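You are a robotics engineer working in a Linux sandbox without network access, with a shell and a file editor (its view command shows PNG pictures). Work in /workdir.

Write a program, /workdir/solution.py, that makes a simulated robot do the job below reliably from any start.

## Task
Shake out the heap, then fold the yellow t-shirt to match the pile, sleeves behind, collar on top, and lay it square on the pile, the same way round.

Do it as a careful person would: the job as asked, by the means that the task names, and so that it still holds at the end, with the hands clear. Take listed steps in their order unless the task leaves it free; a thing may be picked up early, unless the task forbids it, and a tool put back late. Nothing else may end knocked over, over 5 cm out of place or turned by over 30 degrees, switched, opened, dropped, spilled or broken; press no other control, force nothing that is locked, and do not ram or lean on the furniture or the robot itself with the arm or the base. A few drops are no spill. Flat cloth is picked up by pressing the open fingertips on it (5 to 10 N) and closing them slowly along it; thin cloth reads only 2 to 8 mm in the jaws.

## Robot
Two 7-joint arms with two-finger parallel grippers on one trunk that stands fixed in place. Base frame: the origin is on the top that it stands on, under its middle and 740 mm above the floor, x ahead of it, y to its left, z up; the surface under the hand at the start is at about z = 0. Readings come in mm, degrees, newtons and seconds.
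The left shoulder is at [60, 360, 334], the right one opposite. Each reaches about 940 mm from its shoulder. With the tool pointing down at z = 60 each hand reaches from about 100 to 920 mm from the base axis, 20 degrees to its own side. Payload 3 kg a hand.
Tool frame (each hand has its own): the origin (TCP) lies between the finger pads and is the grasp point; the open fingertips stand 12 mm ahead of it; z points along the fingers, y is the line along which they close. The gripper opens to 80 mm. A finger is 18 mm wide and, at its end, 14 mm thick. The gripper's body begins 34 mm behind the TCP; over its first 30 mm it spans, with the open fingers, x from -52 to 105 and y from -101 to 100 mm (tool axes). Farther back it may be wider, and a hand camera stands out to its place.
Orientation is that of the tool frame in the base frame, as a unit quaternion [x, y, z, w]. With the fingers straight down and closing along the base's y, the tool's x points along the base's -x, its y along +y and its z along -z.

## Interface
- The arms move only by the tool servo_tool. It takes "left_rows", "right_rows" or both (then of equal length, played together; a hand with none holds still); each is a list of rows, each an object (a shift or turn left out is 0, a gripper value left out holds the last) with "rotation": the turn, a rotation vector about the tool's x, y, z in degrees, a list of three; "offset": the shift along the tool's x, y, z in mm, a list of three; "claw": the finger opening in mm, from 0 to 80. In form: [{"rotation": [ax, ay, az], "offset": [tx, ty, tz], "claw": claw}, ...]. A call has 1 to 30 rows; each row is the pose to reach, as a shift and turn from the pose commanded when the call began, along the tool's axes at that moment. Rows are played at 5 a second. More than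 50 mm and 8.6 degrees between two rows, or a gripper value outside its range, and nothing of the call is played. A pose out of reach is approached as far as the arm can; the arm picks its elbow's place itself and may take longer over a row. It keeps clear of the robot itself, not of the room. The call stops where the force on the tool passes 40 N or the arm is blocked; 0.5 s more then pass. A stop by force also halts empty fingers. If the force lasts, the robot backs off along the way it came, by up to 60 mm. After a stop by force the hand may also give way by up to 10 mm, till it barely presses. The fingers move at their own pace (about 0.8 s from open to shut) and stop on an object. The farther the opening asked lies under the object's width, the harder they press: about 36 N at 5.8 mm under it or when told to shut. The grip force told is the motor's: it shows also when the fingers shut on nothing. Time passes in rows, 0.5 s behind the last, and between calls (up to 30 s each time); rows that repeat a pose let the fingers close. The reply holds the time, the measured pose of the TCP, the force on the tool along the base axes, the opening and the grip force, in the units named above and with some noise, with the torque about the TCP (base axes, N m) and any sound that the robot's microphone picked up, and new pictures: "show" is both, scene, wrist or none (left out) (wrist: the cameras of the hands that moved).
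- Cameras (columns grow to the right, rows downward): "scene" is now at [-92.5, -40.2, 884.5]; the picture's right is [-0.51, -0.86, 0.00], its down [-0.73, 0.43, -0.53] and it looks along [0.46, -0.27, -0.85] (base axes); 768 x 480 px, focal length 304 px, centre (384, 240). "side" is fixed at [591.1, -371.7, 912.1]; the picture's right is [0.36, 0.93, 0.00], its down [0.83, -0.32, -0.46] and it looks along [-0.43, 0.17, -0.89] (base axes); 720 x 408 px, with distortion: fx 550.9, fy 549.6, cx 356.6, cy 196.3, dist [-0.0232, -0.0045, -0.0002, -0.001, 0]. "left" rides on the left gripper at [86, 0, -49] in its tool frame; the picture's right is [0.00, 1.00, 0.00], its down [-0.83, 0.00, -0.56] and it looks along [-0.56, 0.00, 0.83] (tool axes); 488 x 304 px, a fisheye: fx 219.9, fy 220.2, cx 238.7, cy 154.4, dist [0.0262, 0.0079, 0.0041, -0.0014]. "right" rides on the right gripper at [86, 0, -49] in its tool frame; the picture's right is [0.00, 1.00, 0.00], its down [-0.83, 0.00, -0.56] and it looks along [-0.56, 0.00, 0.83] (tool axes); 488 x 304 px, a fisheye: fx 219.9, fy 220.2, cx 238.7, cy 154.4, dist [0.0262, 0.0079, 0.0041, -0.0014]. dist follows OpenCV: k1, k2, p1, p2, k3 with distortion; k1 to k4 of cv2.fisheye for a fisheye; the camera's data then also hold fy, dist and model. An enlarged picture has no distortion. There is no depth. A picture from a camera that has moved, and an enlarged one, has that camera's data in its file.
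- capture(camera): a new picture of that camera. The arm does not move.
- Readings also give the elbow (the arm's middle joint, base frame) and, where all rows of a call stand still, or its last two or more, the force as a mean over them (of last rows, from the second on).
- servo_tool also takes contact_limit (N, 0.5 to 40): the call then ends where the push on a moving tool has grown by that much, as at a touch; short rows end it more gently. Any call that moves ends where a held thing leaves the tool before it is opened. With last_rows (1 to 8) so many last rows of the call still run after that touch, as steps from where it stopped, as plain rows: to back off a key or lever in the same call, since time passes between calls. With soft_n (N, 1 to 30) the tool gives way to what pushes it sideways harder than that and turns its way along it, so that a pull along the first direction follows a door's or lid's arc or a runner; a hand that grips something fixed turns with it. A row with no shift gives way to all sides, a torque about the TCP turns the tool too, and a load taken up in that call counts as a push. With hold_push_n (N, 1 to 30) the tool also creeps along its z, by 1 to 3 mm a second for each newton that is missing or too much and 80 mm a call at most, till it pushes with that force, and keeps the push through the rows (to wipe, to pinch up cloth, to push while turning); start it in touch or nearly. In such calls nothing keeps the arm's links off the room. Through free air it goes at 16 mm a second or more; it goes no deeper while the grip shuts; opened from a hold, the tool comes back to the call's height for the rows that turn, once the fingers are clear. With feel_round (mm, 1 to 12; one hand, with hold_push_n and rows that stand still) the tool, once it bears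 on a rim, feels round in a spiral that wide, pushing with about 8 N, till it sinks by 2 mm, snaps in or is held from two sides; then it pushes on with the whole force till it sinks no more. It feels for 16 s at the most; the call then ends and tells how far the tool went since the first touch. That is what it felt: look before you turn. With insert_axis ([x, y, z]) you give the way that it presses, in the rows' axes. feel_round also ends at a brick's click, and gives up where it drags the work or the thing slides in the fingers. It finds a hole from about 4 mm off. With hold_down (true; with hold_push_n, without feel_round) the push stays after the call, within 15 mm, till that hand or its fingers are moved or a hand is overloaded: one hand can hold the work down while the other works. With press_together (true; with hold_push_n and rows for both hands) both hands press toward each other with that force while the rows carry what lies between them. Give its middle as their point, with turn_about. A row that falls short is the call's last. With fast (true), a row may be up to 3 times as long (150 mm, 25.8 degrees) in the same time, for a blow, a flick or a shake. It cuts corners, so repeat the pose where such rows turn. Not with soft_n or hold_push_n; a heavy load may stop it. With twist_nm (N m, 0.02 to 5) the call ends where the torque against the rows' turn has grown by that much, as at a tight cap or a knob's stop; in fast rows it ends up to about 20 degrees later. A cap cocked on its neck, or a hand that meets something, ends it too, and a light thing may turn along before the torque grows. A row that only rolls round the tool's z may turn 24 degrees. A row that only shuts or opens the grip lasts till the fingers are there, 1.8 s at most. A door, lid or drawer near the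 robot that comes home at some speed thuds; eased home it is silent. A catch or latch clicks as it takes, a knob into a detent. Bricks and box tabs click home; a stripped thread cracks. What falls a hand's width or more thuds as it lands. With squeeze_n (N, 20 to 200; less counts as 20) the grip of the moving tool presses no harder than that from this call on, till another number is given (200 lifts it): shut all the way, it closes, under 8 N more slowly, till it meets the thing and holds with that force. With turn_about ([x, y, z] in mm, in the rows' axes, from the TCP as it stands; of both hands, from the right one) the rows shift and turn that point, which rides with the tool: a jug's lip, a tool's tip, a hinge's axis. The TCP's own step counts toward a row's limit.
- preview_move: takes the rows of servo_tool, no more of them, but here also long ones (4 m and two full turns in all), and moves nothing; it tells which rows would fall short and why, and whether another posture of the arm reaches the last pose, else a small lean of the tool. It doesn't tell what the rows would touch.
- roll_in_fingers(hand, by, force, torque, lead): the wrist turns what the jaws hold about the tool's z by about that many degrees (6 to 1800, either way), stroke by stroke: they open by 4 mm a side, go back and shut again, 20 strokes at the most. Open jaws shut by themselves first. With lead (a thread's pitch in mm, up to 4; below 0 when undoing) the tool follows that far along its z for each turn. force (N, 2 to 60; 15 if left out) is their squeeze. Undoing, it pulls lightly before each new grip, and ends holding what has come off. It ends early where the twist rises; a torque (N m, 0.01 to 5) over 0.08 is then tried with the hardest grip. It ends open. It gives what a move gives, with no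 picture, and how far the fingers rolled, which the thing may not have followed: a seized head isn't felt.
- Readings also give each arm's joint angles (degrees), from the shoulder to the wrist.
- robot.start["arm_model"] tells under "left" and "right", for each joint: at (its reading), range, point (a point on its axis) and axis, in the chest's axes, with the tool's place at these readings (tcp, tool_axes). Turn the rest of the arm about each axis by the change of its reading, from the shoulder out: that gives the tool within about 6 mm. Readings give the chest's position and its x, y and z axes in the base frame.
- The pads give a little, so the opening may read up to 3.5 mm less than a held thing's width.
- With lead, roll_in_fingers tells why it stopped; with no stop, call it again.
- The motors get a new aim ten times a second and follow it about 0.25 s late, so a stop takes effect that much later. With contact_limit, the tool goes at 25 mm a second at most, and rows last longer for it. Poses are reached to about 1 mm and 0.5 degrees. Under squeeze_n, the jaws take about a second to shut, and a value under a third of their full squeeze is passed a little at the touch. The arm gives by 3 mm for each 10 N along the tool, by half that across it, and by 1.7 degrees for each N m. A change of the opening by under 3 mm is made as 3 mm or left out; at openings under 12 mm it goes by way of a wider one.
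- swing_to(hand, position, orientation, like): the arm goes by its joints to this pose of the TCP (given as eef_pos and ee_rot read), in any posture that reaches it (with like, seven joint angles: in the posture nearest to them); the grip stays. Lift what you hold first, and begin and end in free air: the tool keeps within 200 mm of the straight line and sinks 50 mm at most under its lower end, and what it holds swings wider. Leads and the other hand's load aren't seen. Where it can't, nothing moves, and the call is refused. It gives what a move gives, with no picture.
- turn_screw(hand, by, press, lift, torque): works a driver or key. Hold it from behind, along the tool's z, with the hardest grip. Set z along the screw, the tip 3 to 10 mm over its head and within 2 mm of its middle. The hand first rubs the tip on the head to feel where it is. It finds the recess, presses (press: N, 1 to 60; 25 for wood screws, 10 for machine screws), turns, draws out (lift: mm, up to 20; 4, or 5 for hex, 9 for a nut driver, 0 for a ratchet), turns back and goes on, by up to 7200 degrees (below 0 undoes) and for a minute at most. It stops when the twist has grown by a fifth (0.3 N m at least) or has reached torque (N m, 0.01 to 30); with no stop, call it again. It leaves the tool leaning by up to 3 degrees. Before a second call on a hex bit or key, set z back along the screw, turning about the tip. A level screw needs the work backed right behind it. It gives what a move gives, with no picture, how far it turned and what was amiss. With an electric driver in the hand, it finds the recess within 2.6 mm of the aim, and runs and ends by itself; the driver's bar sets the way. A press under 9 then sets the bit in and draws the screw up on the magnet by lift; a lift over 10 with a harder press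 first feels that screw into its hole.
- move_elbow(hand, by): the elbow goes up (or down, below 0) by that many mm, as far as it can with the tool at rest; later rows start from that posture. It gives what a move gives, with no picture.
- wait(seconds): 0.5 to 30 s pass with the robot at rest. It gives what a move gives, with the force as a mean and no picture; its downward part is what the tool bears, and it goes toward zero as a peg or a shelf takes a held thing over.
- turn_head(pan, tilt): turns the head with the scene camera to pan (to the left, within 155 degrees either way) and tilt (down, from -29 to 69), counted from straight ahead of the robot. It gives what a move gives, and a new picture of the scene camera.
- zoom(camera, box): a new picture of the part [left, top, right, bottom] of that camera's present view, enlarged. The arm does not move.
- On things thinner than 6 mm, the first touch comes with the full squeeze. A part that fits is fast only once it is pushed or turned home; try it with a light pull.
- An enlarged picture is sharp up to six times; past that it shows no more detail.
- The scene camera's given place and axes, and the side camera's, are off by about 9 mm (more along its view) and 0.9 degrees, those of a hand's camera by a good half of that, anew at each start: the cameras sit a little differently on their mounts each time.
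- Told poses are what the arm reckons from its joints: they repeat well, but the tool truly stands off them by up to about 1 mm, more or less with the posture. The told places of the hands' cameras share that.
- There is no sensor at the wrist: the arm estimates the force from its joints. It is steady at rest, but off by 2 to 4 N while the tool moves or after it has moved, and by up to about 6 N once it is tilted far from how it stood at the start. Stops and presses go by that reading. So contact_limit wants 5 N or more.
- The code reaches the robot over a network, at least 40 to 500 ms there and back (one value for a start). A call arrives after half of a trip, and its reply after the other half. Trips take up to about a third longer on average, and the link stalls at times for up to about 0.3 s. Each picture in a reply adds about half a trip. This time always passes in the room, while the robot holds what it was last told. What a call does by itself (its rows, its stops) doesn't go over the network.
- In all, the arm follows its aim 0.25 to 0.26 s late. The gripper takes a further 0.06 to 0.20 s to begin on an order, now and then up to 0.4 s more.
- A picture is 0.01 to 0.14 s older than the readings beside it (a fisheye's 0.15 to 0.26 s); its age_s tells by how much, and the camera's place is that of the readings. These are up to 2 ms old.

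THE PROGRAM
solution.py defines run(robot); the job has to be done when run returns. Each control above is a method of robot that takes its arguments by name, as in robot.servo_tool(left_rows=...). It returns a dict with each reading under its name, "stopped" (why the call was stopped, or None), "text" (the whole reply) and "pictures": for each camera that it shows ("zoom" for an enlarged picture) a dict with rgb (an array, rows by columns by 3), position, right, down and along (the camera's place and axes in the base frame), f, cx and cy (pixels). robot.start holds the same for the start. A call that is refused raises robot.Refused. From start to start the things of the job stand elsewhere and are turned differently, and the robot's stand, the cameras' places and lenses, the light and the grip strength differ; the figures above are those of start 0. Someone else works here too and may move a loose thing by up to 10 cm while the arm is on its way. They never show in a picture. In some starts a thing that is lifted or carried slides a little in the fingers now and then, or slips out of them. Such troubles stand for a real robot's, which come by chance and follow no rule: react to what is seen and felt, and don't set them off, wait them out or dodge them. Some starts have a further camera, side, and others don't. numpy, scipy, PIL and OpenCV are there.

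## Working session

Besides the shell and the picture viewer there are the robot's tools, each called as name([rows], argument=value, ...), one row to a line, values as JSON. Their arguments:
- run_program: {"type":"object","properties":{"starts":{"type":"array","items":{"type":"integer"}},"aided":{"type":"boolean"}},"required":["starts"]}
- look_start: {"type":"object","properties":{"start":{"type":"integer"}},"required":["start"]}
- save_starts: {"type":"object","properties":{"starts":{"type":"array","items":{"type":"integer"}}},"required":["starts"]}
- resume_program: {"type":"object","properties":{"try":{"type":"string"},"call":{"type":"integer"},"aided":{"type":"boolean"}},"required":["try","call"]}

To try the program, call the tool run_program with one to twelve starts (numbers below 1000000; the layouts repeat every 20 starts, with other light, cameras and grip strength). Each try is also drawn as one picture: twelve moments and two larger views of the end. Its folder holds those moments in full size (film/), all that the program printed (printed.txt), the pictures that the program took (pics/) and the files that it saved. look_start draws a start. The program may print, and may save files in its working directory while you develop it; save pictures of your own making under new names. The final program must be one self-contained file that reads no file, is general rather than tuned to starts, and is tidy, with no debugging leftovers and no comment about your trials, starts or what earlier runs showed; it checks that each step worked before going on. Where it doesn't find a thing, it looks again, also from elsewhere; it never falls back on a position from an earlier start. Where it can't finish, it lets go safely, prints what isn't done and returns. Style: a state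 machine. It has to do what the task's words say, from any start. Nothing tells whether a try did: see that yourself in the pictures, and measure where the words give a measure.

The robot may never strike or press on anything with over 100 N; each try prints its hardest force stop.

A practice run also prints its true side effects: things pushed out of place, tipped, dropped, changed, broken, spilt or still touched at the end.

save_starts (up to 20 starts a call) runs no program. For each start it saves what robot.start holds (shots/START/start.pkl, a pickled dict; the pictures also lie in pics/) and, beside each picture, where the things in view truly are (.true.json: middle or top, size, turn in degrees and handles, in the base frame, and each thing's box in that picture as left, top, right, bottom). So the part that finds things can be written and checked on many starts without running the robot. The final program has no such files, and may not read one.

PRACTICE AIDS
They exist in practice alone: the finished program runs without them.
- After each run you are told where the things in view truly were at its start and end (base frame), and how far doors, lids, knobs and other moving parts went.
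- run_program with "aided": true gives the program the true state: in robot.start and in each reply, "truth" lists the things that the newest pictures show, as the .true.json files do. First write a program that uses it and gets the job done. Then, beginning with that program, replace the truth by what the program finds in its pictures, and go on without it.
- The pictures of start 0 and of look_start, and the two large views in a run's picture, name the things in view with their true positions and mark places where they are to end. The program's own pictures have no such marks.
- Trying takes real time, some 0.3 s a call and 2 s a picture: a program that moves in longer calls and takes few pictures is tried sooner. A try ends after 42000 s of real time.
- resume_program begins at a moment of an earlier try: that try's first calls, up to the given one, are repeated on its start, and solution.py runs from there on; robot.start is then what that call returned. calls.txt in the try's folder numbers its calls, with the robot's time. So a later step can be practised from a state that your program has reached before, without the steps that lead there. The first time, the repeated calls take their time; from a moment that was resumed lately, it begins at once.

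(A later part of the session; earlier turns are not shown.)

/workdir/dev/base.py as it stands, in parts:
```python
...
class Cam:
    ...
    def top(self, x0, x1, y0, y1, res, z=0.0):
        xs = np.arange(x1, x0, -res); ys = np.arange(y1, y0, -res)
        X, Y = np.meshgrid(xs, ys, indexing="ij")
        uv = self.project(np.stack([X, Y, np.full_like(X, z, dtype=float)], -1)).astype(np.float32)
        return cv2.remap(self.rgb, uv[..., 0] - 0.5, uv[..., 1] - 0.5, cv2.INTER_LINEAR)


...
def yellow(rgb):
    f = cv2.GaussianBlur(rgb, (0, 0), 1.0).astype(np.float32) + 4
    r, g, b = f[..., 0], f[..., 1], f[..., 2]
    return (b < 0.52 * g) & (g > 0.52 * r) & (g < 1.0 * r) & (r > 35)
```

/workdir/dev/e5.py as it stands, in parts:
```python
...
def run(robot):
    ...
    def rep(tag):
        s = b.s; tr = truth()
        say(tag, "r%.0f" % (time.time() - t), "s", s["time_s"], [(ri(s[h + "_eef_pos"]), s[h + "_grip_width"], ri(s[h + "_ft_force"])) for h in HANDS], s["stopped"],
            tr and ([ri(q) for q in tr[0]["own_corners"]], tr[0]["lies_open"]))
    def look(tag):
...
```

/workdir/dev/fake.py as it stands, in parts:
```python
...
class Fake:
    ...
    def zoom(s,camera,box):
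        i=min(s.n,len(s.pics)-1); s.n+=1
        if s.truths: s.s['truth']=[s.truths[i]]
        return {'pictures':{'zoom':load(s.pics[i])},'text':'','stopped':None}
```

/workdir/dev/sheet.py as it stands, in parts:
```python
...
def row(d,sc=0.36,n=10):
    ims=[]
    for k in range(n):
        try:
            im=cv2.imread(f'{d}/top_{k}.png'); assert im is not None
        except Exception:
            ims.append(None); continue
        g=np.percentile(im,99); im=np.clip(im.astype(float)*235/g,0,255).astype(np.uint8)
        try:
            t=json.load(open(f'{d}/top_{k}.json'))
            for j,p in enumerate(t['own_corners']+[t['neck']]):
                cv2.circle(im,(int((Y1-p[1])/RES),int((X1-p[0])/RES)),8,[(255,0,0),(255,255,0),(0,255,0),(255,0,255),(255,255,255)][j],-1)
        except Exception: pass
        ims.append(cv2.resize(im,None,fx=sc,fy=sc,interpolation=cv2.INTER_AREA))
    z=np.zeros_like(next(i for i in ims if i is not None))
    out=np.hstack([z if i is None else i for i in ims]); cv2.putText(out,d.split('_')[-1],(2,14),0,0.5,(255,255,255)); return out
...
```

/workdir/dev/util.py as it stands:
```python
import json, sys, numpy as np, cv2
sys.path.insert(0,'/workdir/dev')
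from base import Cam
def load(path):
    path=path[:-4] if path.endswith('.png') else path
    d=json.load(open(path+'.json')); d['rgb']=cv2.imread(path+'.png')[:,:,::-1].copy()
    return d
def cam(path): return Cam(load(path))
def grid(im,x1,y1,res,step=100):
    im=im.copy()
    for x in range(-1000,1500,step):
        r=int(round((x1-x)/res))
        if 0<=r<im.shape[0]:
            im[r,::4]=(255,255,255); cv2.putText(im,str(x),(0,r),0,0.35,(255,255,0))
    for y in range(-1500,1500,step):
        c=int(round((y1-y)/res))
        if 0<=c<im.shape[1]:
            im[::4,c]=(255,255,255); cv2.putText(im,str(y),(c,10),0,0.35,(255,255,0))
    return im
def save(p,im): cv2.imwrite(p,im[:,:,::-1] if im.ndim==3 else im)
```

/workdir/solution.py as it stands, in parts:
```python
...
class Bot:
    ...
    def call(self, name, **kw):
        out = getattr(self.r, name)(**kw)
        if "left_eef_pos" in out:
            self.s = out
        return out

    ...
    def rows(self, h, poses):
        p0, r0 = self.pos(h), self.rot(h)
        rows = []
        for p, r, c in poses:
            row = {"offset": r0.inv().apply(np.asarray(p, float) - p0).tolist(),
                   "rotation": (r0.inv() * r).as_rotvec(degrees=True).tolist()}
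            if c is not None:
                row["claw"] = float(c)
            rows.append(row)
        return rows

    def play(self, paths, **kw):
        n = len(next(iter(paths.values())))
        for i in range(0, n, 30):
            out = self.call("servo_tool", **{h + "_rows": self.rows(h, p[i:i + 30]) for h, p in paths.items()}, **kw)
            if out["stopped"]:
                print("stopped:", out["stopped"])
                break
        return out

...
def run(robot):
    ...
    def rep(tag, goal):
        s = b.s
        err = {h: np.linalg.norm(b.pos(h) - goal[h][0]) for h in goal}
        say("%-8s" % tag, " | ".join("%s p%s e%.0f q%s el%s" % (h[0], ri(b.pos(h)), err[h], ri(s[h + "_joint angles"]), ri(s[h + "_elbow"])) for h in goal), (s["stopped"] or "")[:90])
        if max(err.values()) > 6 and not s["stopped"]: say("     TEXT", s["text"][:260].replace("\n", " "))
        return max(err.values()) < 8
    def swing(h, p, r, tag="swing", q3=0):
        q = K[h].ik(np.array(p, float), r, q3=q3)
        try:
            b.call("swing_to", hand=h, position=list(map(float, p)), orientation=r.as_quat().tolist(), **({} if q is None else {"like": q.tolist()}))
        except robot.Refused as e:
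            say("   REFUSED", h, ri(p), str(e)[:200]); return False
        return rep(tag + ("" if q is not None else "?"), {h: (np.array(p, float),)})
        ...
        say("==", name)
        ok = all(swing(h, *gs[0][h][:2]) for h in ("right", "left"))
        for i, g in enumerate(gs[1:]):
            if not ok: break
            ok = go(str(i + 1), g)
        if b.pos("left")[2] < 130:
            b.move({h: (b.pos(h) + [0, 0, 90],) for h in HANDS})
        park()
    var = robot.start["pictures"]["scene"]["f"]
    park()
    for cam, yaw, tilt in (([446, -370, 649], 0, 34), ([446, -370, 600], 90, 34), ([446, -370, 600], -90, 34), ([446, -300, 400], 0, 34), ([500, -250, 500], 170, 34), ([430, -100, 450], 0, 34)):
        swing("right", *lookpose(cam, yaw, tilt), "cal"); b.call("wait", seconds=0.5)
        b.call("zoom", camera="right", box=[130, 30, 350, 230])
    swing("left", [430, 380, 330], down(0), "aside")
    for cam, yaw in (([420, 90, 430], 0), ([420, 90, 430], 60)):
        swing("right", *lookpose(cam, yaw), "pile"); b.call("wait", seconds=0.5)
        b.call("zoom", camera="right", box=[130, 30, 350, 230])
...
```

View /workdir/pics/t.png

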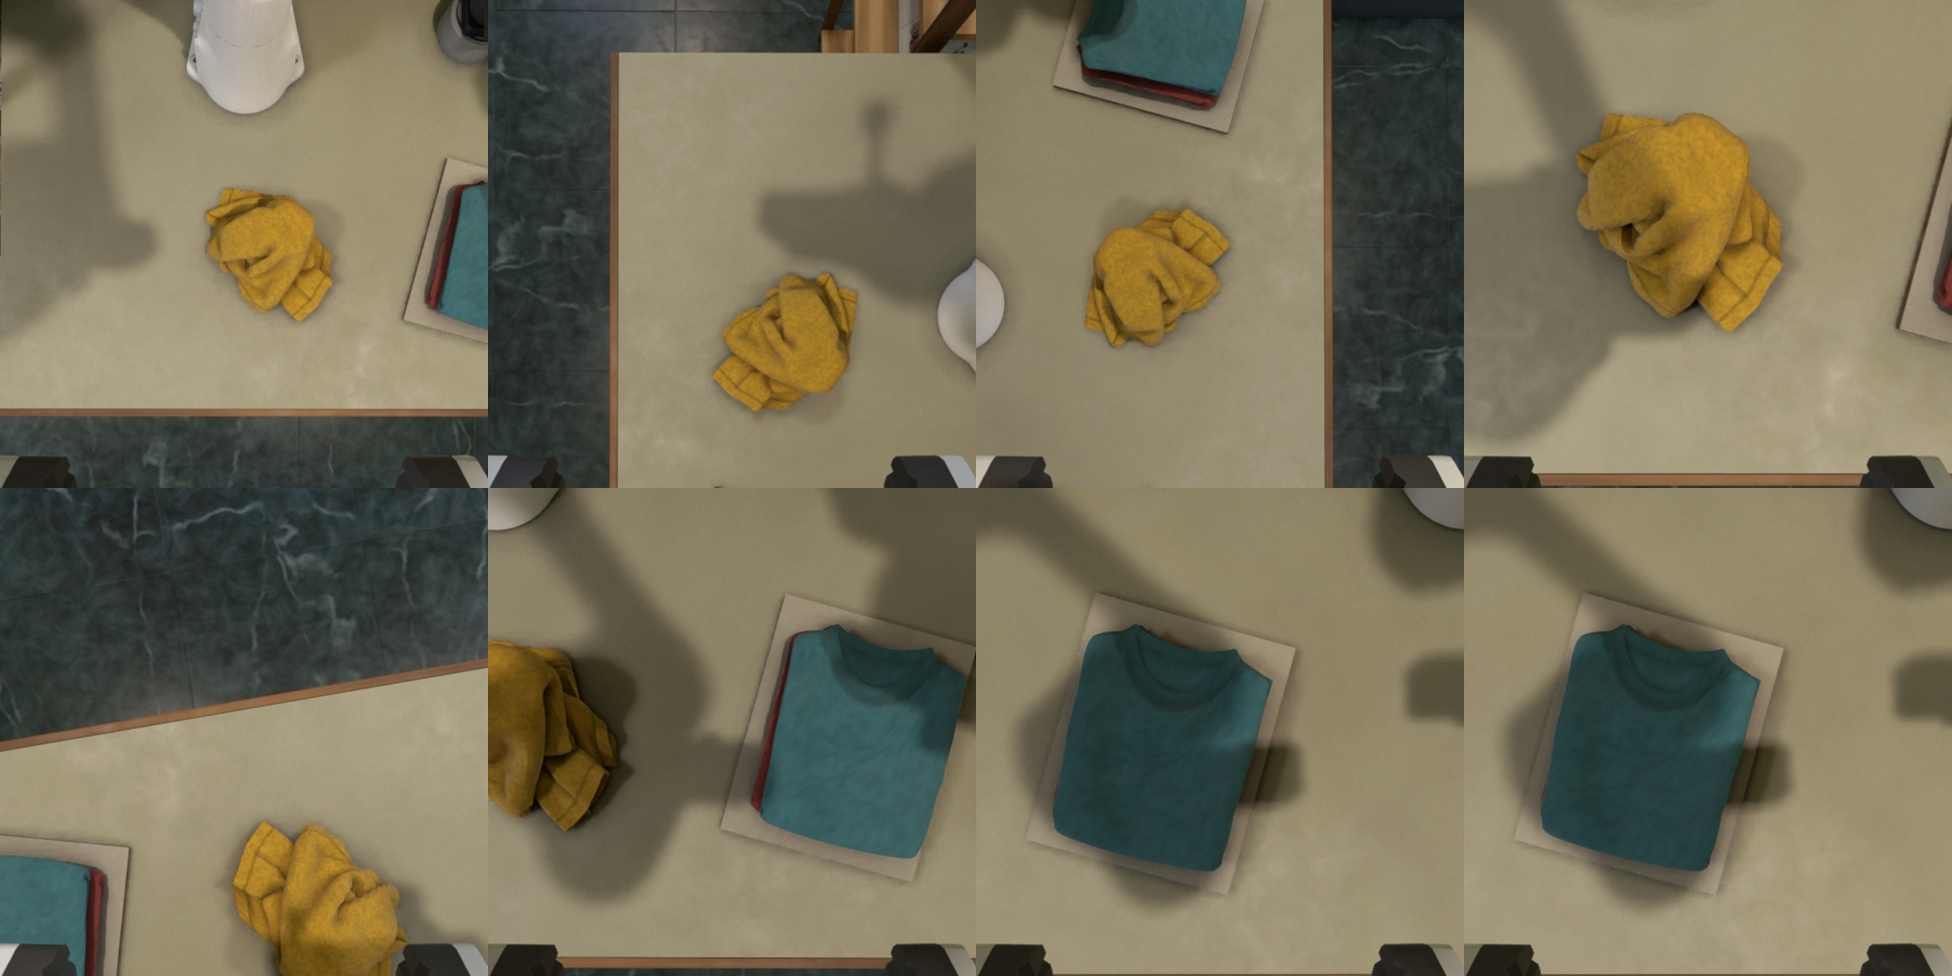

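```bash
cd /workdir; cat > dev/cal.py <<'E'
import sys,glob,time,json; sys.path.insert(0,'/workdir/dev')
from base import *
from util import *
from scipy.optimize import least_squares
def corrected(c,x):
    import copy
    d=copy.copy(c); d.pos=c.pos+x[:3]@c.R; d.R=Rot.from_rotvec(x[3:],degrees=True).as_matrix()@c.R; return d
def rays(c,uv):
    d=np.c_[(uv[:,0]+.5-c.cx)/c.fx,(uv[:,1]+.5-c.cy)/c.fy,np.ones(len(uv))]@c.R
    return d/np.linalg.norm(d,axis=1)[:,None]
def calibrate(cams):
    sift=cv2.SIFT_create(600,contrastThreshold=0.02)
    F=[]
    for c in cams:
        g=cv2.createCLAHE(3,(4,4)).apply(cv2.cvtColor(c.rgb,cv2.COLOR_RGB2GRAY))
        m=np.ones_like(g); m[450:]=0
        k,d=sift.detectAndCompute(g,m); F.append((np.array([p.pt for p in k]),d))
    M=[]
    for i in range(len(cams)):
        for j in range(i):
            g=[a for a,b in cv2.BFMatcher().knnMatch(F[i][1],F[j][1],k=2) if a.distance<0.75*b.distance]
            if g: M.append((i,j,F[i][0][[a.queryIdx for a in g]],F[j][0][[a.trainIdx for a in g]]))
    def res(x):
        C=[corrected(c,x) for c in cams]; out=[]
        for i,j,u,v in M:
            a,b=rays(C[i],u),rays(C[j],v); t=C[j].pos-C[i].pos
            n=np.cross(a,b); 
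            out.append((n@t)/np.sqrt((np.cross(a,t)**2).sum(1)+(np.cross(b,t)**2).sum(1))*400)
        return np.concatenate(out+[x/[4,4,6,.5,.5,.5]*0.4])
    x=np.zeros(6)
    for f in (4,1,0.5): r=least_squares(res,x,loss='cauchy',f_scale=f); x=r.x
    e=np.abs(r.fun[:-6]); cov=np.linalg.inv(r.jac.T@r.jac)*0.16
    return x,(len(e),int((e<1).sum())),cov
def teal(c,z=46):
    im=c.top(150,620,-150,330,1.0,z).astype(float); m=((im[...,1]>1.25*im[...,0])&(im[...,2]>1.1*im[...,0])).astype(np.uint8)
    m=cv2.morphologyEx(m,cv2.MORPH_OPEN,np.ones((5,5)))
    cs,_=cv2.findContours(m,cv2.RETR_EXTERNAL,cv2.CHAIN_APPROX_NONE); k=max(cs,key=cv2.contourArea)[:,0]
    (x,y),wh,a=cv2.minAreaRect(np.c_[620-k[:,1],330-k[:,0]].astype(np.float32)); return np.round([x,y,*wh,a],1)
if __name__=='__main__':
  for s,tr in ((2,(369,38,76)),(7,(383,138,114)),(9,(370,58,60)),(14,(432,44,103))):
    cams=[cam(p) for p in sorted(glob.glob(f'runs/007_start{s}/pics/*zoom.png'))]
    print(s,tr,'raw',teal(cams[6]))
    for sel in ([0,1,2,3,4,5,6],[0,1,2,3],[0,1,2,5,6],[0,1,2,4,5]):
        t=time.time(); x,n,cov=calibrate([cams[i] for i in sel])
        look=np.r_[x[0]-np.radians(x[4])*650,x[1]+np.radians(x[3])*650]
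        print('  ',sel,x.round(2),n,'sd',np.sqrt(np.diag(cov)).round(2),'look',look.round(1),teal(corrected(cams[6],x)),round(time.time()-t,1))
E
python3 dev/cal.py
```

```text
2 (369, 38, 76) raw [379.5  34.6 178.1 214.8  76.1]
   [0, 1, 2, 3, 4, 5, 6] [ 0.47 -2.62 -4.56 -0.89 -0.2  -0.06] (1046, 863) sd [0.02 0.11 8.83 0.01 0.   0.03] look [  2.7 -12.7] [369.9  35.9 181.  217.6  76.3] 0.8
   [0, 1, 2, 3] [ 1.90e+00 -3.13e+00 -6.03e+01 -8.10e-01 -6.00e-02  3.30e-01] (584, 527) sd [9.000e-02 2.100e-01 1.903e+01 1.000e-02 1.000e-02 1.000e-01] look [  2.5 -12.3] [363.1  27.1 206.9 249.1  76. ] 0.4
   [0, 1, 2, 5, 6] [ 1.880e+00 -3.050e+00 -6.784e+01 -8.100e-01 -6.000e-02  1.100e-01] (527, 425) sd [1.100e-01 2.400e-01 2.183e+01 1.000e-02 1.000e-02 5.000e-02] look [  2.6 -12.3] [362.1  26.8 210.8 253.3  76.1] 0.5
   [0, 1, 2, 4, 5] [ 0.46 -2.46 -3.29 -0.9  -0.2  -0.08] (790, 690) sd [0.02 0.14 7.39 0.01 0.   0.04] look [  2.7 -12.7] [370.   35.5 180.6 217.   75.7] 0.4
7 (383, 138, 114) raw [383.6 143.3 219.7 179.3  25.1]
   [0, 1, 2, 3, 4, 5, 6] [-2.6   0.74  1.44 -0.03  0.36  0.14] (994, 783) sd [0.12 0.09 6.25 0.01 0.01 0.04] look [-6.7  0.5] [384.2 137.7 218.6 178.4  25.1] 0.8
   [0, 1, 2, 3] [-3.56  0.83  2.1  -0.04  0.28 -0.35] (508, 450) sd [0.05 0.15 6.71 0.01 0.01 0.13] look [-6.8  0.4] [384.3 137.9 218.8 178.   25. ] 0.3
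   [0, 1, 2, 5, 6] [-3.6   0.71  1.06 -0.03  0.28 -0.03] (487, 381) sd [0.05 0.16 6.17 0.01 0.01 0.08] look [-6.8  0.4] [384.4 137.6 218.6 178.5  25. ] 0.4
   [0, 1, 2, 4, 5] [-2.84  0.76  0.94 -0.02  0.35  0.22] (757, 653) sd [0.14 0.1  6.11 0.01 0.01 0.05] look [-6.8  0.5] [383.9 138.  219.1 178.1  25.6] 0.4
9 (370, 58, 60) raw [367.7  52.1 179.7 216.2  60.3]
   [0, 1, 2, 3, 4, 5, 6] [ 2.83  2.3  57.37  0.16 -0.18 -0.06] (1087, 804) sd [9.000e-02 1.700e-01 2.739e+01 1.000e-02 1.000e-02 3.000e-02] look [4.9 4.2] [379.   61.8 152.4 183.8  60.3] 1.1
   [0, 1, 2, 3] [ 0.24 -0.13 -3.01  0.46 -0.4   0.34] (504, 418) sd [0.01 0.02 7.54 0.01 0.   0.13] look [4.8 5.1] [370.6  54.7 180.3 217.7  60.5] 0.3
   [0, 1, 2, 5, 6] [ 3.27  3.09  0.31  0.11 -0.15 -0.12] (522, 390) sd [0.22 0.33 5.98 0.03 0.02 0.07] look [5.  4.3] [371.4  56.6 179.1 216.   60.1] 0.5
   [0, 1, 2, 4, 5] [ 0.81  2.58 -3.78  0.16 -0.28 -0.06] (843, 627) sd [0.03 0.12 8.64 0.01 0.   0.08] look [4.  4.4] [370.7  54.5 181.3 218.2  60. ] 0.5
14 (432, 44, 103) raw [432.5  48.2 209.2 173.5  12.7]
   [0, 1, 2, 3, 4, 5, 6] [-0.    3.14  1.99 -0.28  0.55  0.31] (702, 427) sd [0.01 0.2  6.6  0.02 0.01 0.06] look [-6.2 -0. ] [433.7  44.5 208.5 173.4  13. ] 1.2
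   [0, 1, 2, 3] [ 2.34  1.76  0.59 -0.16  0.82  1.62] (358, 223) sd [0.03 0.04 6.04 0.01 0.01 0.27] look [-7.  -0.1] [434.4  44.9 209.  173.9  14.2] 0.4
   [0, 1, 2, 5, 6] [ 0.    9.76  0.56 -0.9   0.57  0.22] (377, 202) sd [0.04 0.07 6.04 0.01 0.01 0.13] look [-6.4 -0.4] [436.   44.  209.  174.2  12.9] 0.5
   [0, 1, 2, 4, 5] [-0.01  2.6  -0.64 -0.25  0.54  0.22] (523, 360) sd [0.01 0.14 6.05 0.01 0.01 0.07] look [-6.1 -0.2] [433.4  44.1 209.9 174.3  12.9] 0.5
```

```bash
cd /workdir; cat > dev/fit.py <<'E'
import sys,glob,time,json; sys.path.insert(0,'/workdir/dev')
from base import *
from util import *
from scipy.spatial import cKDTree
from scipy.ndimage import gaussian_filter1d
X1,Y1,RES=680,20,1.5
HALF=np.array([[0,0],[153,0],[158,255],[183,238],[238,312],[139,386],[53,430],[30,417],[0,414]],float)
PARTS=["hem","side","under","cuff","top","shoulder","neck","neck"]
def outline(step=5):
    P,N,L=[],[],[]
    for s in (1,-1):
        for k,(a,b) in enumerate(zip(HALF,HALF[1:])):
            n=round(np.linalg.norm(b-a)/step); d=(b-a)/np.linalg.norm(b-a)
            for i in range(n):
                P.append((a+(b-a)*(i+.5)/n)*[s,1]); N.append([d[1]*s,-d[0]]); L.append((s,k))
    return np.array(P),np.array(N),np.array(L)
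TP,TN,TL=outline()
def rot2(a): return np.array([[math.cos(a),-math.sin(a)],[math.sin(a),math.cos(a)]])
def mask(im):
    m=yellow(im).astype(np.uint8)
    e=int((X1-580)/RES)
    m[:e+12]=cv2.morphologyEx(m,cv2.MORPH_OPEN,np.ones((13,1)))[:e+12]
    m[:,int((Y1+738)/RES):]=0
    m=cv2.morphologyEx(m,cv2.MORPH_OPEN,np.ones((3,3)))
    m=cv2.morphologyEx(m,cv2.MORPH_CLOSE,np.ones((3,3)))
    cs,_=cv2.findContours(m,cv2.RETR_EXTERNAL,cv2.CHAIN_APPROX_NONE)
    c=max(cs,key=cv2.contourArea)
    return cv2.drawContours(np.zeros_like(m),[c],0,1,-1),c[:,0]
def edge(c,step=3):
    P=np.c_[X1-c[:,1]*RES,Y1-c[:,0]*RES]
    P=gaussian_filter1d(P,2,axis=0,mode='wrap')
    if (P[:,0]*np.roll(P[:,1],-1)-P[:,1]*np.roll(P[:,0],-1)).sum()<0: P=P[::-1]
    s=np.r_[0,np.cumsum(np.linalg.norm(np.roll(P,-1,0)-P,axis=1))]
    t=np.arange(0,s[-1],step); P=np.c_[[np.interp(t,s,np.r_[P[:,i],P[0,i]]) for i in (0,1)]].T
    d=np.roll(P,-2,0)-np.roll(P,2,0); d/=np.linalg.norm(d,axis=1)[:,None]+1e-9
    return P,np.c_[d[:,1],-d[:,0]]
WEIGHT=np.array([1,0.7,2.5,1.5,1.2,1.2,1.5,1.5])[TL[:,1]]
def fits(P,N,top=12):
    tree=cKDTree(np.c_[P,N*16]); cand=[]
    Ps,Ns=P[::2],N[::2]
    for a in np.radians(np.arange(0,360,4)):
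        R=rot2(a); i,k=np.nonzero(Ns@(TN@R.T).T>0.95)
        t=Ps[i]-(TP@R.T)[k]; ij=((t-[-400,-1300])/6).astype(int)
        acc=np.bincount(ij[:,0]*320+ij[:,1],WEIGHT[k],320*320).reshape(320,320).astype(np.float32)
        acc=cv2.GaussianBlur(acc,(0,0),1.2); j=np.unravel_index(acc.argmax(),acc.shape)
        cand.append((acc[j],a,(np.array(j)+.5)*6+[-400,-1300]))
    out=[]
    for _,a,t in sorted(cand,key=lambda c:-c[0])[:40]:
        for sg in (14,12,10,9,8,8):
            Q,M=TP@rot2(a).T+t,TN@rot2(a).T
            d,i=tree.query(np.c_[Q,M*16]); w=WEIGHT*np.exp(-(d/sg)**2)
            c=Q.mean(0); J=np.c_[M,(Q-c)[:,0]*M[:,1]-(Q-c)[:,1]*M[:,0]]
            x=np.linalg.solve(J.T@(J*w[:,None])+np.diag([.5,.5,5e3]),J.T@(w*((P[i]-Q)*M).sum(1)))
            a+=x[2]; t=rot2(x[2])@(t-c)+c+x[:2]
        d,_=tree.query(np.c_[TP@rot2(a).T+t,TN@rot2(a).T*16]); hit=np.exp(-(d/12)**4)
        if all(abs((a-o[1]+np.pi)%(2*np.pi)-np.pi)>.15 or np.linalg.norm(t-o[2])>30 for o in out): out.append(((hit*WEIGHT).sum()*5,a,t,hit))
    return sorted(out,key=lambda o:-o[0])
def px(p): return (int((Y1-p[1])/RES),int((X1-p[0])/RES))
if __name__=='__main__':
    rows=[]
    for s in sys.argv[2:]:
        row=[]; prev=None
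        for k in range(1,9):
            f=f'runs/006_start{s}/top_{k}.png'
            import os
            if not os.path.exists(f): row.append(np.zeros_like(row[0])); continue
            im=cv2.imread(f)[:,:,::-1].copy(); m,c=mask(im); P,N=edge(c)
            keep=~((P[:,0]<250)&(N[:,0]<-0.9)) if k>1 else np.ones(len(P),bool)
            t0=time.time(); F=fits(P[keep],N[keep]); sc,a,t,hit=F[0]
            tr=json.load(open(f[:-3]+'json'))
            im=np.clip(im*(235/np.percentile(im,99)),0,255).astype(np.uint8)
            for q,h in zip(TP@rot2(a).T+t,hit): cv2.circle(im,px(q),3,(0,255,0) if h>.5 else (255,0,0),-1)
            for j,p in enumerate(tr['own_corners']+[tr['neck']]): cv2.circle(im,px(p),7,[(0,0,255),(0,255,255),(255,0,255),(255,0,255),(255,255,255)][j],-1)
            cv2.putText(im,'%s/%d %d %d'%(s,k,sc,F[1][0]),(5,35),0,1.2,(255,255,255),3)
            row.append(cv2.resize(im,None,fx=.45,fy=.45,interpolation=cv2.INTER_AREA))
        rows.append(np.hstack(row))
    print(time.time()-t0); save(sys.argv[1],np.vstack(rows))
E
python3 dev/fit.py pics/t.png 0 2 3 4 7 8 14 15
```

```text
0.09046673774719238
```

View /workdir/pics/t.png

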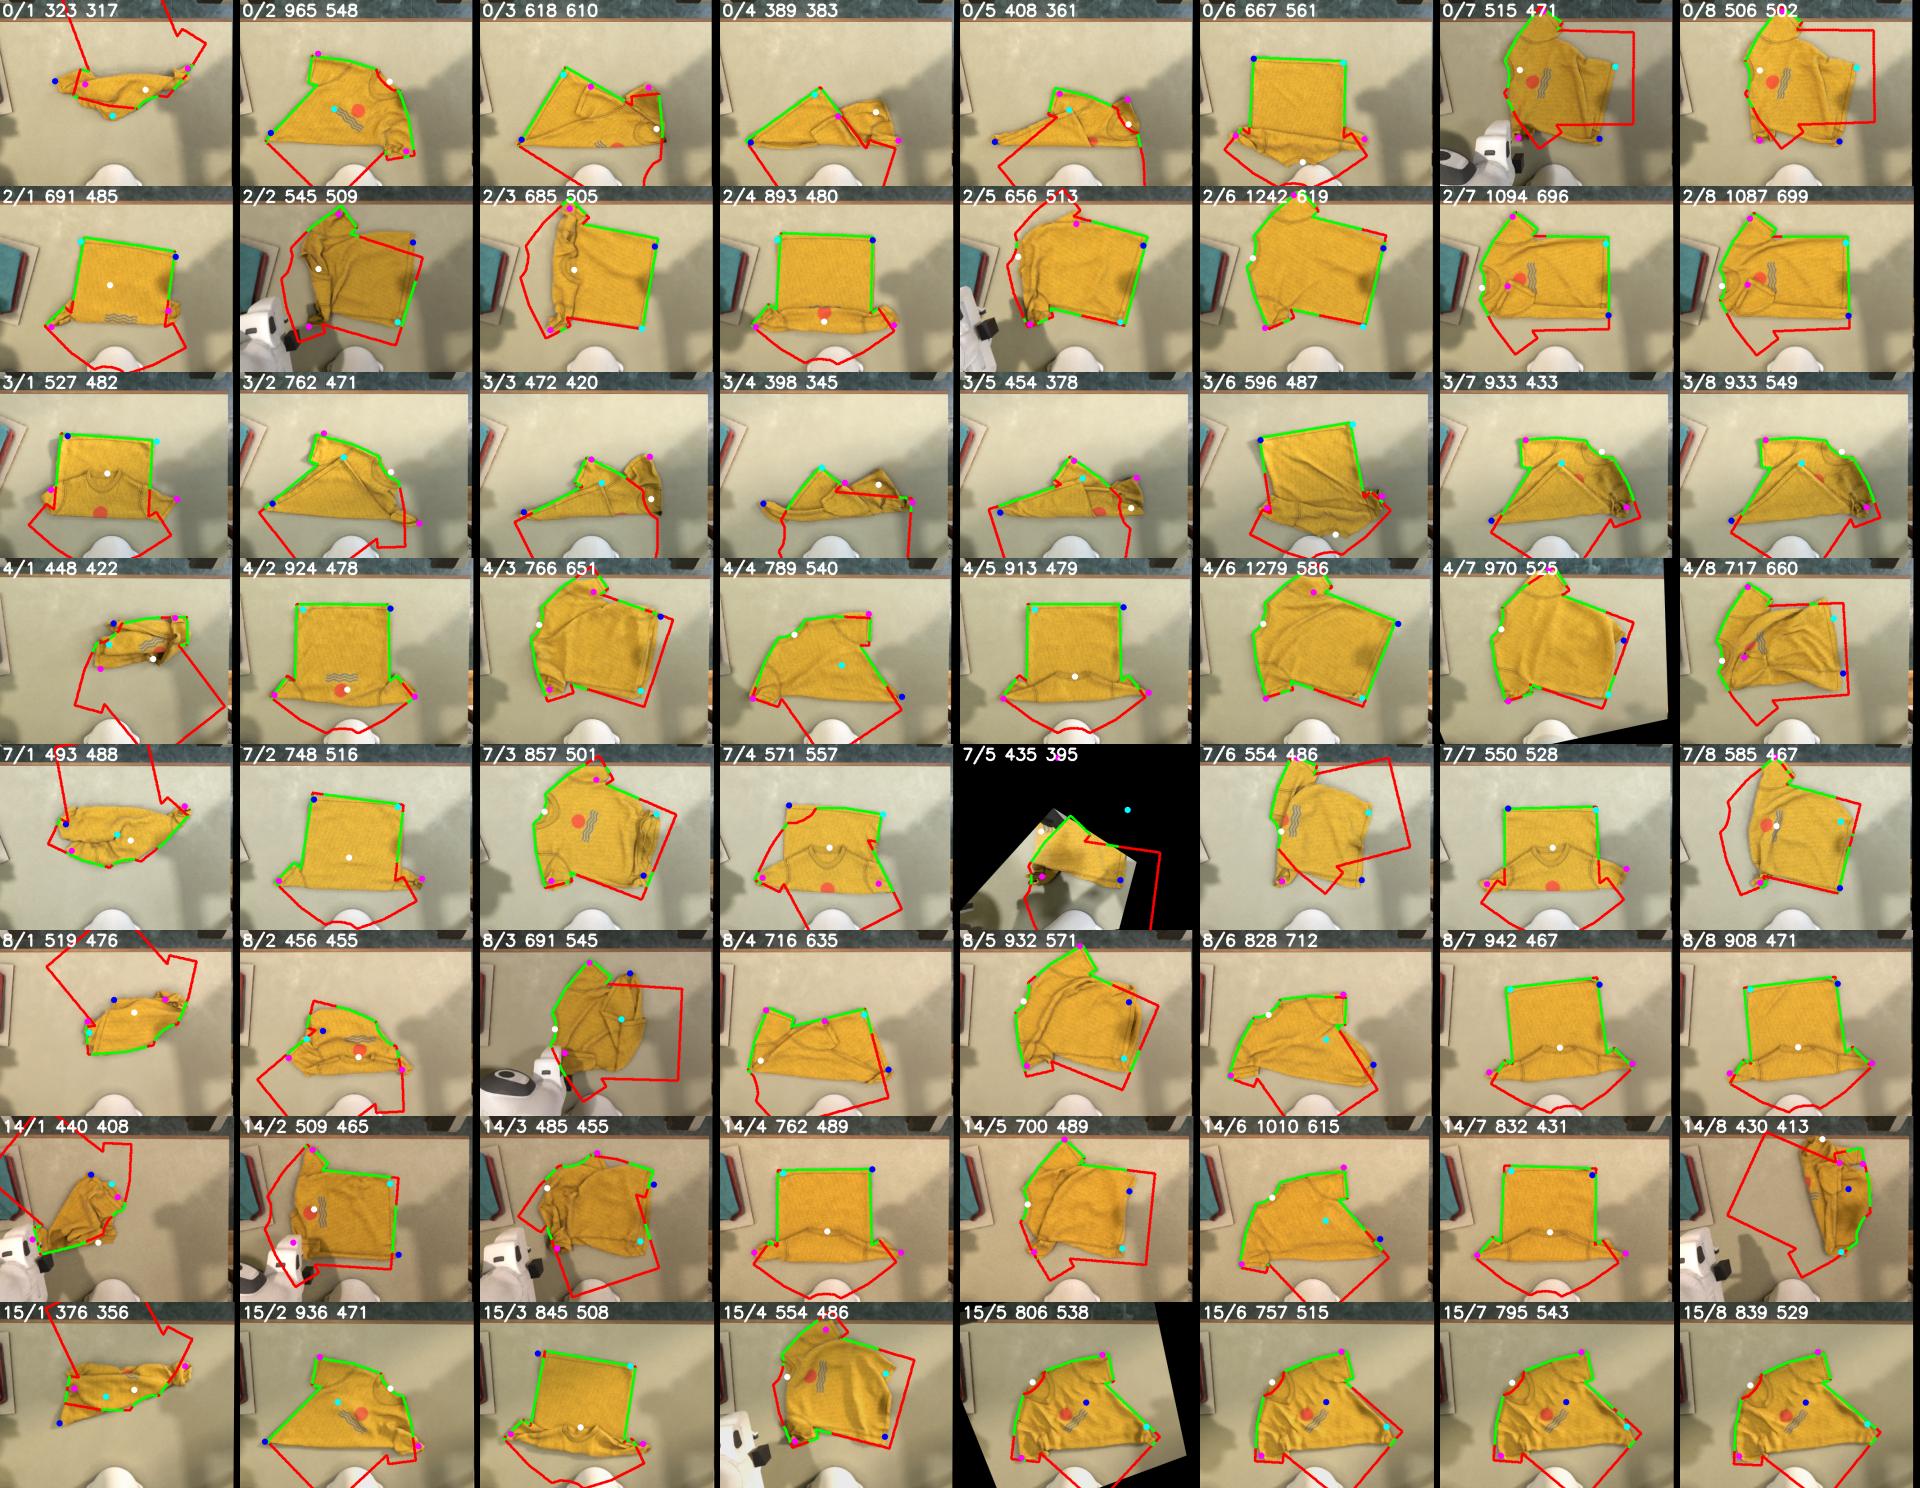

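```bash
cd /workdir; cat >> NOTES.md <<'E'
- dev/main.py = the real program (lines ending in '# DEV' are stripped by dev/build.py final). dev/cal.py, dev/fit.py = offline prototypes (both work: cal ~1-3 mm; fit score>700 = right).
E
cat > dev/main.py <<'E'
"""Shake out a heaped t-shirt, fold it like those on the pile and lay it on them.

The shirt is opened by pinching, lifting, shaking and dragging it over the table. After each
such move its outline is matched with a pattern, which tells where to take hold next. Once it
lies flat and front up, both sides are folded behind it in one move, and the strip that results
is laid on the pile doubled over, collar on top.

Lengths are in mm and angles in degrees, in the base frame unless noted.
"""
import math
import json, time  # DEV

import cv2
import numpy as np
from scipy.ndimage import gaussian_filter1d
from scipy.optimize import least_squares
from scipy.spatial import cKDTree
from scipy.spatial.transform import Rotation

HANDS = ("left", "right")
BASE = {"left": np.array([60.0, 360.0]), "right": np.array([60.0, -360.0])}
REACH = (215, 790)              # distances from an arm's base at which it can pinch
WRIST = 207                     # from the TCP back to the wrist
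LENS = np.array([86, 0, -49])   # the hand camera in the tool frame
LENS_TILT = 34                  # lean of the tool that points its camera straight down
TABLE_X, TABLE_Y = (130, 595), (-735, 580)
OVER_WORK, OVER_PILE = (446, -370, 649), (430, 90, 520)   # places of the right hand's camera
HOVER = 130
PINCH_OPENING, PINCH_PUSH, HELD_WIDTH = 26, 6, 0.8

# One half of the flat shirt as (across, along), from the middle of the hem to that of the neck.
PATTERN = np.array([[0, 0], [153, 0], [158, 255], [183, 238], [238, 312], [139, 386], [53, 430],
                    [30, 417], [0, 414]], float)
HEM, FLANK, UNDERARM, CUFF, SLEEVE, SHOULDER, NECK = range(7)   # the edges between these points
EDGE_WEIGHT = np.array([1, 0.7, 2.5, 1.5, 1.2, 1.2, 1.5, 1.5])
HEM_CORNER, SLEEVE_TIP, LENGTH = PATTERN[1], PATTERN[4], PATTERN[6, 1]
MARGIN = 22                     # how far inside an edge the cloth is pinched

MAX_MOVES = 30
LOG = None  # DEV
def say(*a): print(*a, file=LOG, flush=True)  # DEV
def ri(v): return [int(round(x)) for x in v]  # DEV


class Trouble(Exception):
    """A step did not go as it should."""


# ------------------------------------------------------------------------------------ geometry

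def direction(angle):
    return np.array([math.cos(math.radians(angle)), math.sin(math.radians(angle))])


def bearing(vector):
    return math.degrees(math.atan2(vector[1], vector[0]))


def wrap(angle, middle=0):
    return (angle - middle + 180) % 360 - 180 + middle


def turn_matrix(angle):
    return np.column_stack([direction(angle), direction(angle + 90)])


def distance(a, b):
    return float(np.linalg.norm(np.subtract(a, b)))


def pointing_down(yaw, lean=(0, 0)):
    """The tool turned by yaw about the vertical, its wrist leaning by the vector lean."""
    return (Rotation.from_rotvec([-lean[1], lean[0], 0], degrees=True)
            * Rotation.from_euler("z", yaw, degrees=True) * Rotation.from_quat([0, 1, 0, 0]))


def easing_lean(hand, place, height):
    """The lean that keeps an arm from folding up too tightly or stretching out too far."""
    outward = np.subtract(place, BASE[hand])
    radius = np.linalg.norm(outward)
    nearest = np.interp(height, [20, 200], [305, 345])
    farthest = 88 + math.sqrt(690 ** 2 - (height - 127) ** 2)
    shift = np.clip(np.clip(radius, nearest, farthest) - radius, -WRIST, WRIST)
    most = np.interp(height, [20, 100], [15, 35])
    return np.clip(math.degrees(math.asin(shift / WRIST)), -most, most) * outward / radius


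def pose(hand, place, height, yaw, lean=None):
    lean = easing_lean(hand, place, height) if lean is None else lean
    return np.array([*place, height], float), pointing_down(yaw, lean)


def pair(middle, height, span, heading):
    """Poses of both hands on a line; heading points from the right hand to the left."""
    half = direction(heading) * span / 2
    return {"left": pose("left", middle + half, height, heading - 180),
            "right": pose("right", middle - half, height, heading)}


def close_pair(middle, height, span, heading):
    """As pair, for hands so close that they have to lean alike and a little apart."""
    along = direction(heading)
    left, right = middle + along * span / 2, middle - along * span / 2
    apart = np.interp(heading, [15, 60], [12, 6]), np.interp(heading, [15, 60], [2, 6])
    common = easing_lean("left", left + along * WRIST * math.sin(math.radians(apart[0])), height)
    return {"left": pose("left", left, height, heading - 180, common + along * apart[0]),
            "right": pose("right", right, height, heading, common - along * apart[1])}


def can_pinch(hand, place):
    return (REACH[0] < distance(place, BASE[hand]) < REACH[1]
            and TABLE_X[0] < place[0] < TABLE_X[1] and TABLE_Y[0] < place[1] < TABLE_Y[1])


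def can_hold(left, right):
    return (can_pinch("left", left) and can_pinch("right", right) and distance(left, right) > 230
            and distance(left, BASE["right"]) > 235 and 15 < wrap(bearing(left - right), 90) < 175)


# ---------------------------------------------------------------------------------------- arms

class Arms:
    """Moves the hands to poses in the base frame and keeps the newest readings."""

    def __init__(self, robot):
        self.robot = robot
        self.readings = robot.start
        self.shut = set()
        self.t0 = time.time()  # DEV

    def report(self, tag):  # DEV
        s = self.readings  # DEV
        say("  %-9s r%d s%.0f" % (tag, time.time() - self.t0, s["time_s"]), " ".join("%s%s w%.1f q%s el%s" % (h[0], ri(s[h + "_eef_pos"]), s[h + "_grip_width"], ri(s[h + "_joint angles"][:3]), ri(s[h + "_elbow"])) for h in HANDS).replace(", ", ","), (s.get("stopped") or "")[:80])  # DEV

    def snap(self, tag):  # DEV
        for camera in ("side",) if "side" in self.robot.start["pictures"] else ("scene",):  # DEV
            cv2.imwrite(f"snap_{self.readings['time_s']:05.1f}_{tag}.jpg", self.robot.capture(camera=camera)["pictures"][camera]["rgb"][:, :, ::-1])  # DEV

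    def call(self, name, **arguments):
        try:
            reply = getattr(self.robot, name)(**arguments)
        except self.robot.Refused as refusal:
            raise Trouble(f"{name} was refused: {refusal}") from refusal
        if "left_eef_pos" in reply:
            self.readings = reply
            self.report(name)  # DEV
        return reply

    def pose(self, hand):
        return (np.array(self.readings[hand + "_eef_pos"], float),
                Rotation.from_quat(self.readings[hand + "_ee_rot"]))

    def holding(self):
        return {hand for hand in self.shut if self.readings[hand + "_grip_width"] > HELD_WIDTH}

    def check_hold(self):
        if self.holding() != self.shut:
            raise Trouble("the cloth is not in the fingers")

    def play(self, steps, claws=None, may_stop=False, **options):
        """Plays steps (each a pose per hand) as rows, with the given finger opening per row."""
        for first in range(0, len(steps), 30):
            rows = {}
            for hand in steps[0]:
                origin, frame = self.pose(hand)
                rows[hand + "_rows"] = [
                    {"offset": frame.inv().apply(step[hand][0] - origin).tolist(),
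                     "rotation": (frame.inv() * step[hand][1]).as_rotvec(degrees=True).tolist(),
                     **({"claw": float(claws[i])} if claws else {})}
                    for i, step in enumerate(steps[first:first + 30], first)]
            stopped = self.call("servo_tool", **rows, **options)["stopped"]
            if stopped and may_stop:
                return
            if stopped:
                raise Trouble(stopped)

    def move(self, *waypoints, stride=46, claw=None, **options):
        """Goes through the waypoints in straight lines and checks that the hands arrive."""
        steps, last = [], {hand: self.pose(hand) for hand in waypoints[0]}
        for goal in waypoints:
            shift = {hand: goal[hand][0] - last[hand][0] for hand in goal}
            turn = {hand: (goal[hand][1] * last[hand][1].inv()).as_rotvec(degrees=True) for hand in goal}
            count = max(1, *(math.ceil(max(np.linalg.norm(shift[hand]) / stride,
                                           np.linalg.norm(turn[hand]) / 7.5)) for hand in goal))
            steps += [{hand: (last[hand][0] + shift[hand] * part,
                              Rotation.from_rotvec(turn[hand] * part, degrees=True) * last[hand][1])
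                       for hand in goal} for part in np.arange(1, count + 1) / count]
            last = goal
        self.play(steps, None if claw is None else [claw] * len(steps), **options)
        if not options.get("may_stop") and any(distance(self.pose(hand)[0], last[hand][0]) > 12 for hand in last):
            say("   TEXT", self.readings["text"][:100], self.readings["text"][-200:])  # DEV
            raise Trouble("a hand fell short of its goal")

    def swing(self, hand, goal):
        """Goes to the pose by the joints, ending with the elbow up."""
        position, rotation = goal
        side = -1 if hand == "left" else 1
        azimuth = bearing((position - rotation.apply([0, 0, WRIST]))[:2] - BASE[hand])
        roll = wrap(side * (azimuth - bearing(rotation.apply([0, 1, 0])) + 90), -45)
        reply = self.call("swing_to", hand=hand, position=position.tolist(), orientation=rotation.as_quat().tolist(),
                          like=[side * azimuth, 0.0, 0.0, 120.0, 0.0, 60.0, float(np.clip(roll, -205, 115))])
        if reply["stopped"] or distance(self.pose(hand)[0], position) > 12:
            raise Trouble(reply["stopped"] or "a hand fell short of its goal")

    def shifted(self, hands, shift):
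        return {hand: (self.pose(hand)[0] + shift, self.pose(hand)[1]) for hand in hands}

    def pinch(self, grips, opening=PINCH_OPENING):
        """Presses the open fingertips on the cloth at these poses and shuts them along it."""
        def above(height):
            return {hand: (position + [0, 0, height], rotation) for hand, (position, rotation) in grips.items()}
        for hand in sorted(grips, reverse=True):
            self.swing(hand, above(HOVER)[hand])
        self.move(above(55), above(32), above(20), claw=opening)
        self.shut = set(grips)
        self.play([self.shifted(grips, 0)] * 4, [opening] * 3 + [0], hold_push_n=PINCH_PUSH)
        self.check_hold()

    def shake(self):
        jerks = [(70, 0, 50)] * 2 + [(-40, 0, -30)] * 2
        self.play([self.shifted(self.shut, shift) for shift in jerks * 2 + [0] * 3], fast=True)
        self.check_hold()

    def release(self, hands, opening=45):
        """Opens the fingers and draws them up out of the cloth."""
        self.shut -= set(hands)
        steps = [self.shifted(hands, [0, 0, height]) for height in (0, 12, 40, 75, 105)]
        self.play(steps, [opening] * len(steps))

    def park_left(self):
        parked = pose("left", (450, 380), 300, 0)
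        if distance(self.pose("left")[0], parked[0]) > 12:
            self.swing("left", parked)

    def photograph(self, lens, yaw=0, tilt=0):
        """A picture from the right hand's camera, brought to the place lens."""
        rotation = pointing_down(yaw, direction(yaw) * (LENS_TILT + tilt))
        self.swing("right", (np.array(lens, float) - rotation.apply(LENS), rotation))
        self.call("wait", seconds=0.5)
        return self.call("zoom", camera="right", box=[130, 30, 350, 230])["pictures"]["zoom"]


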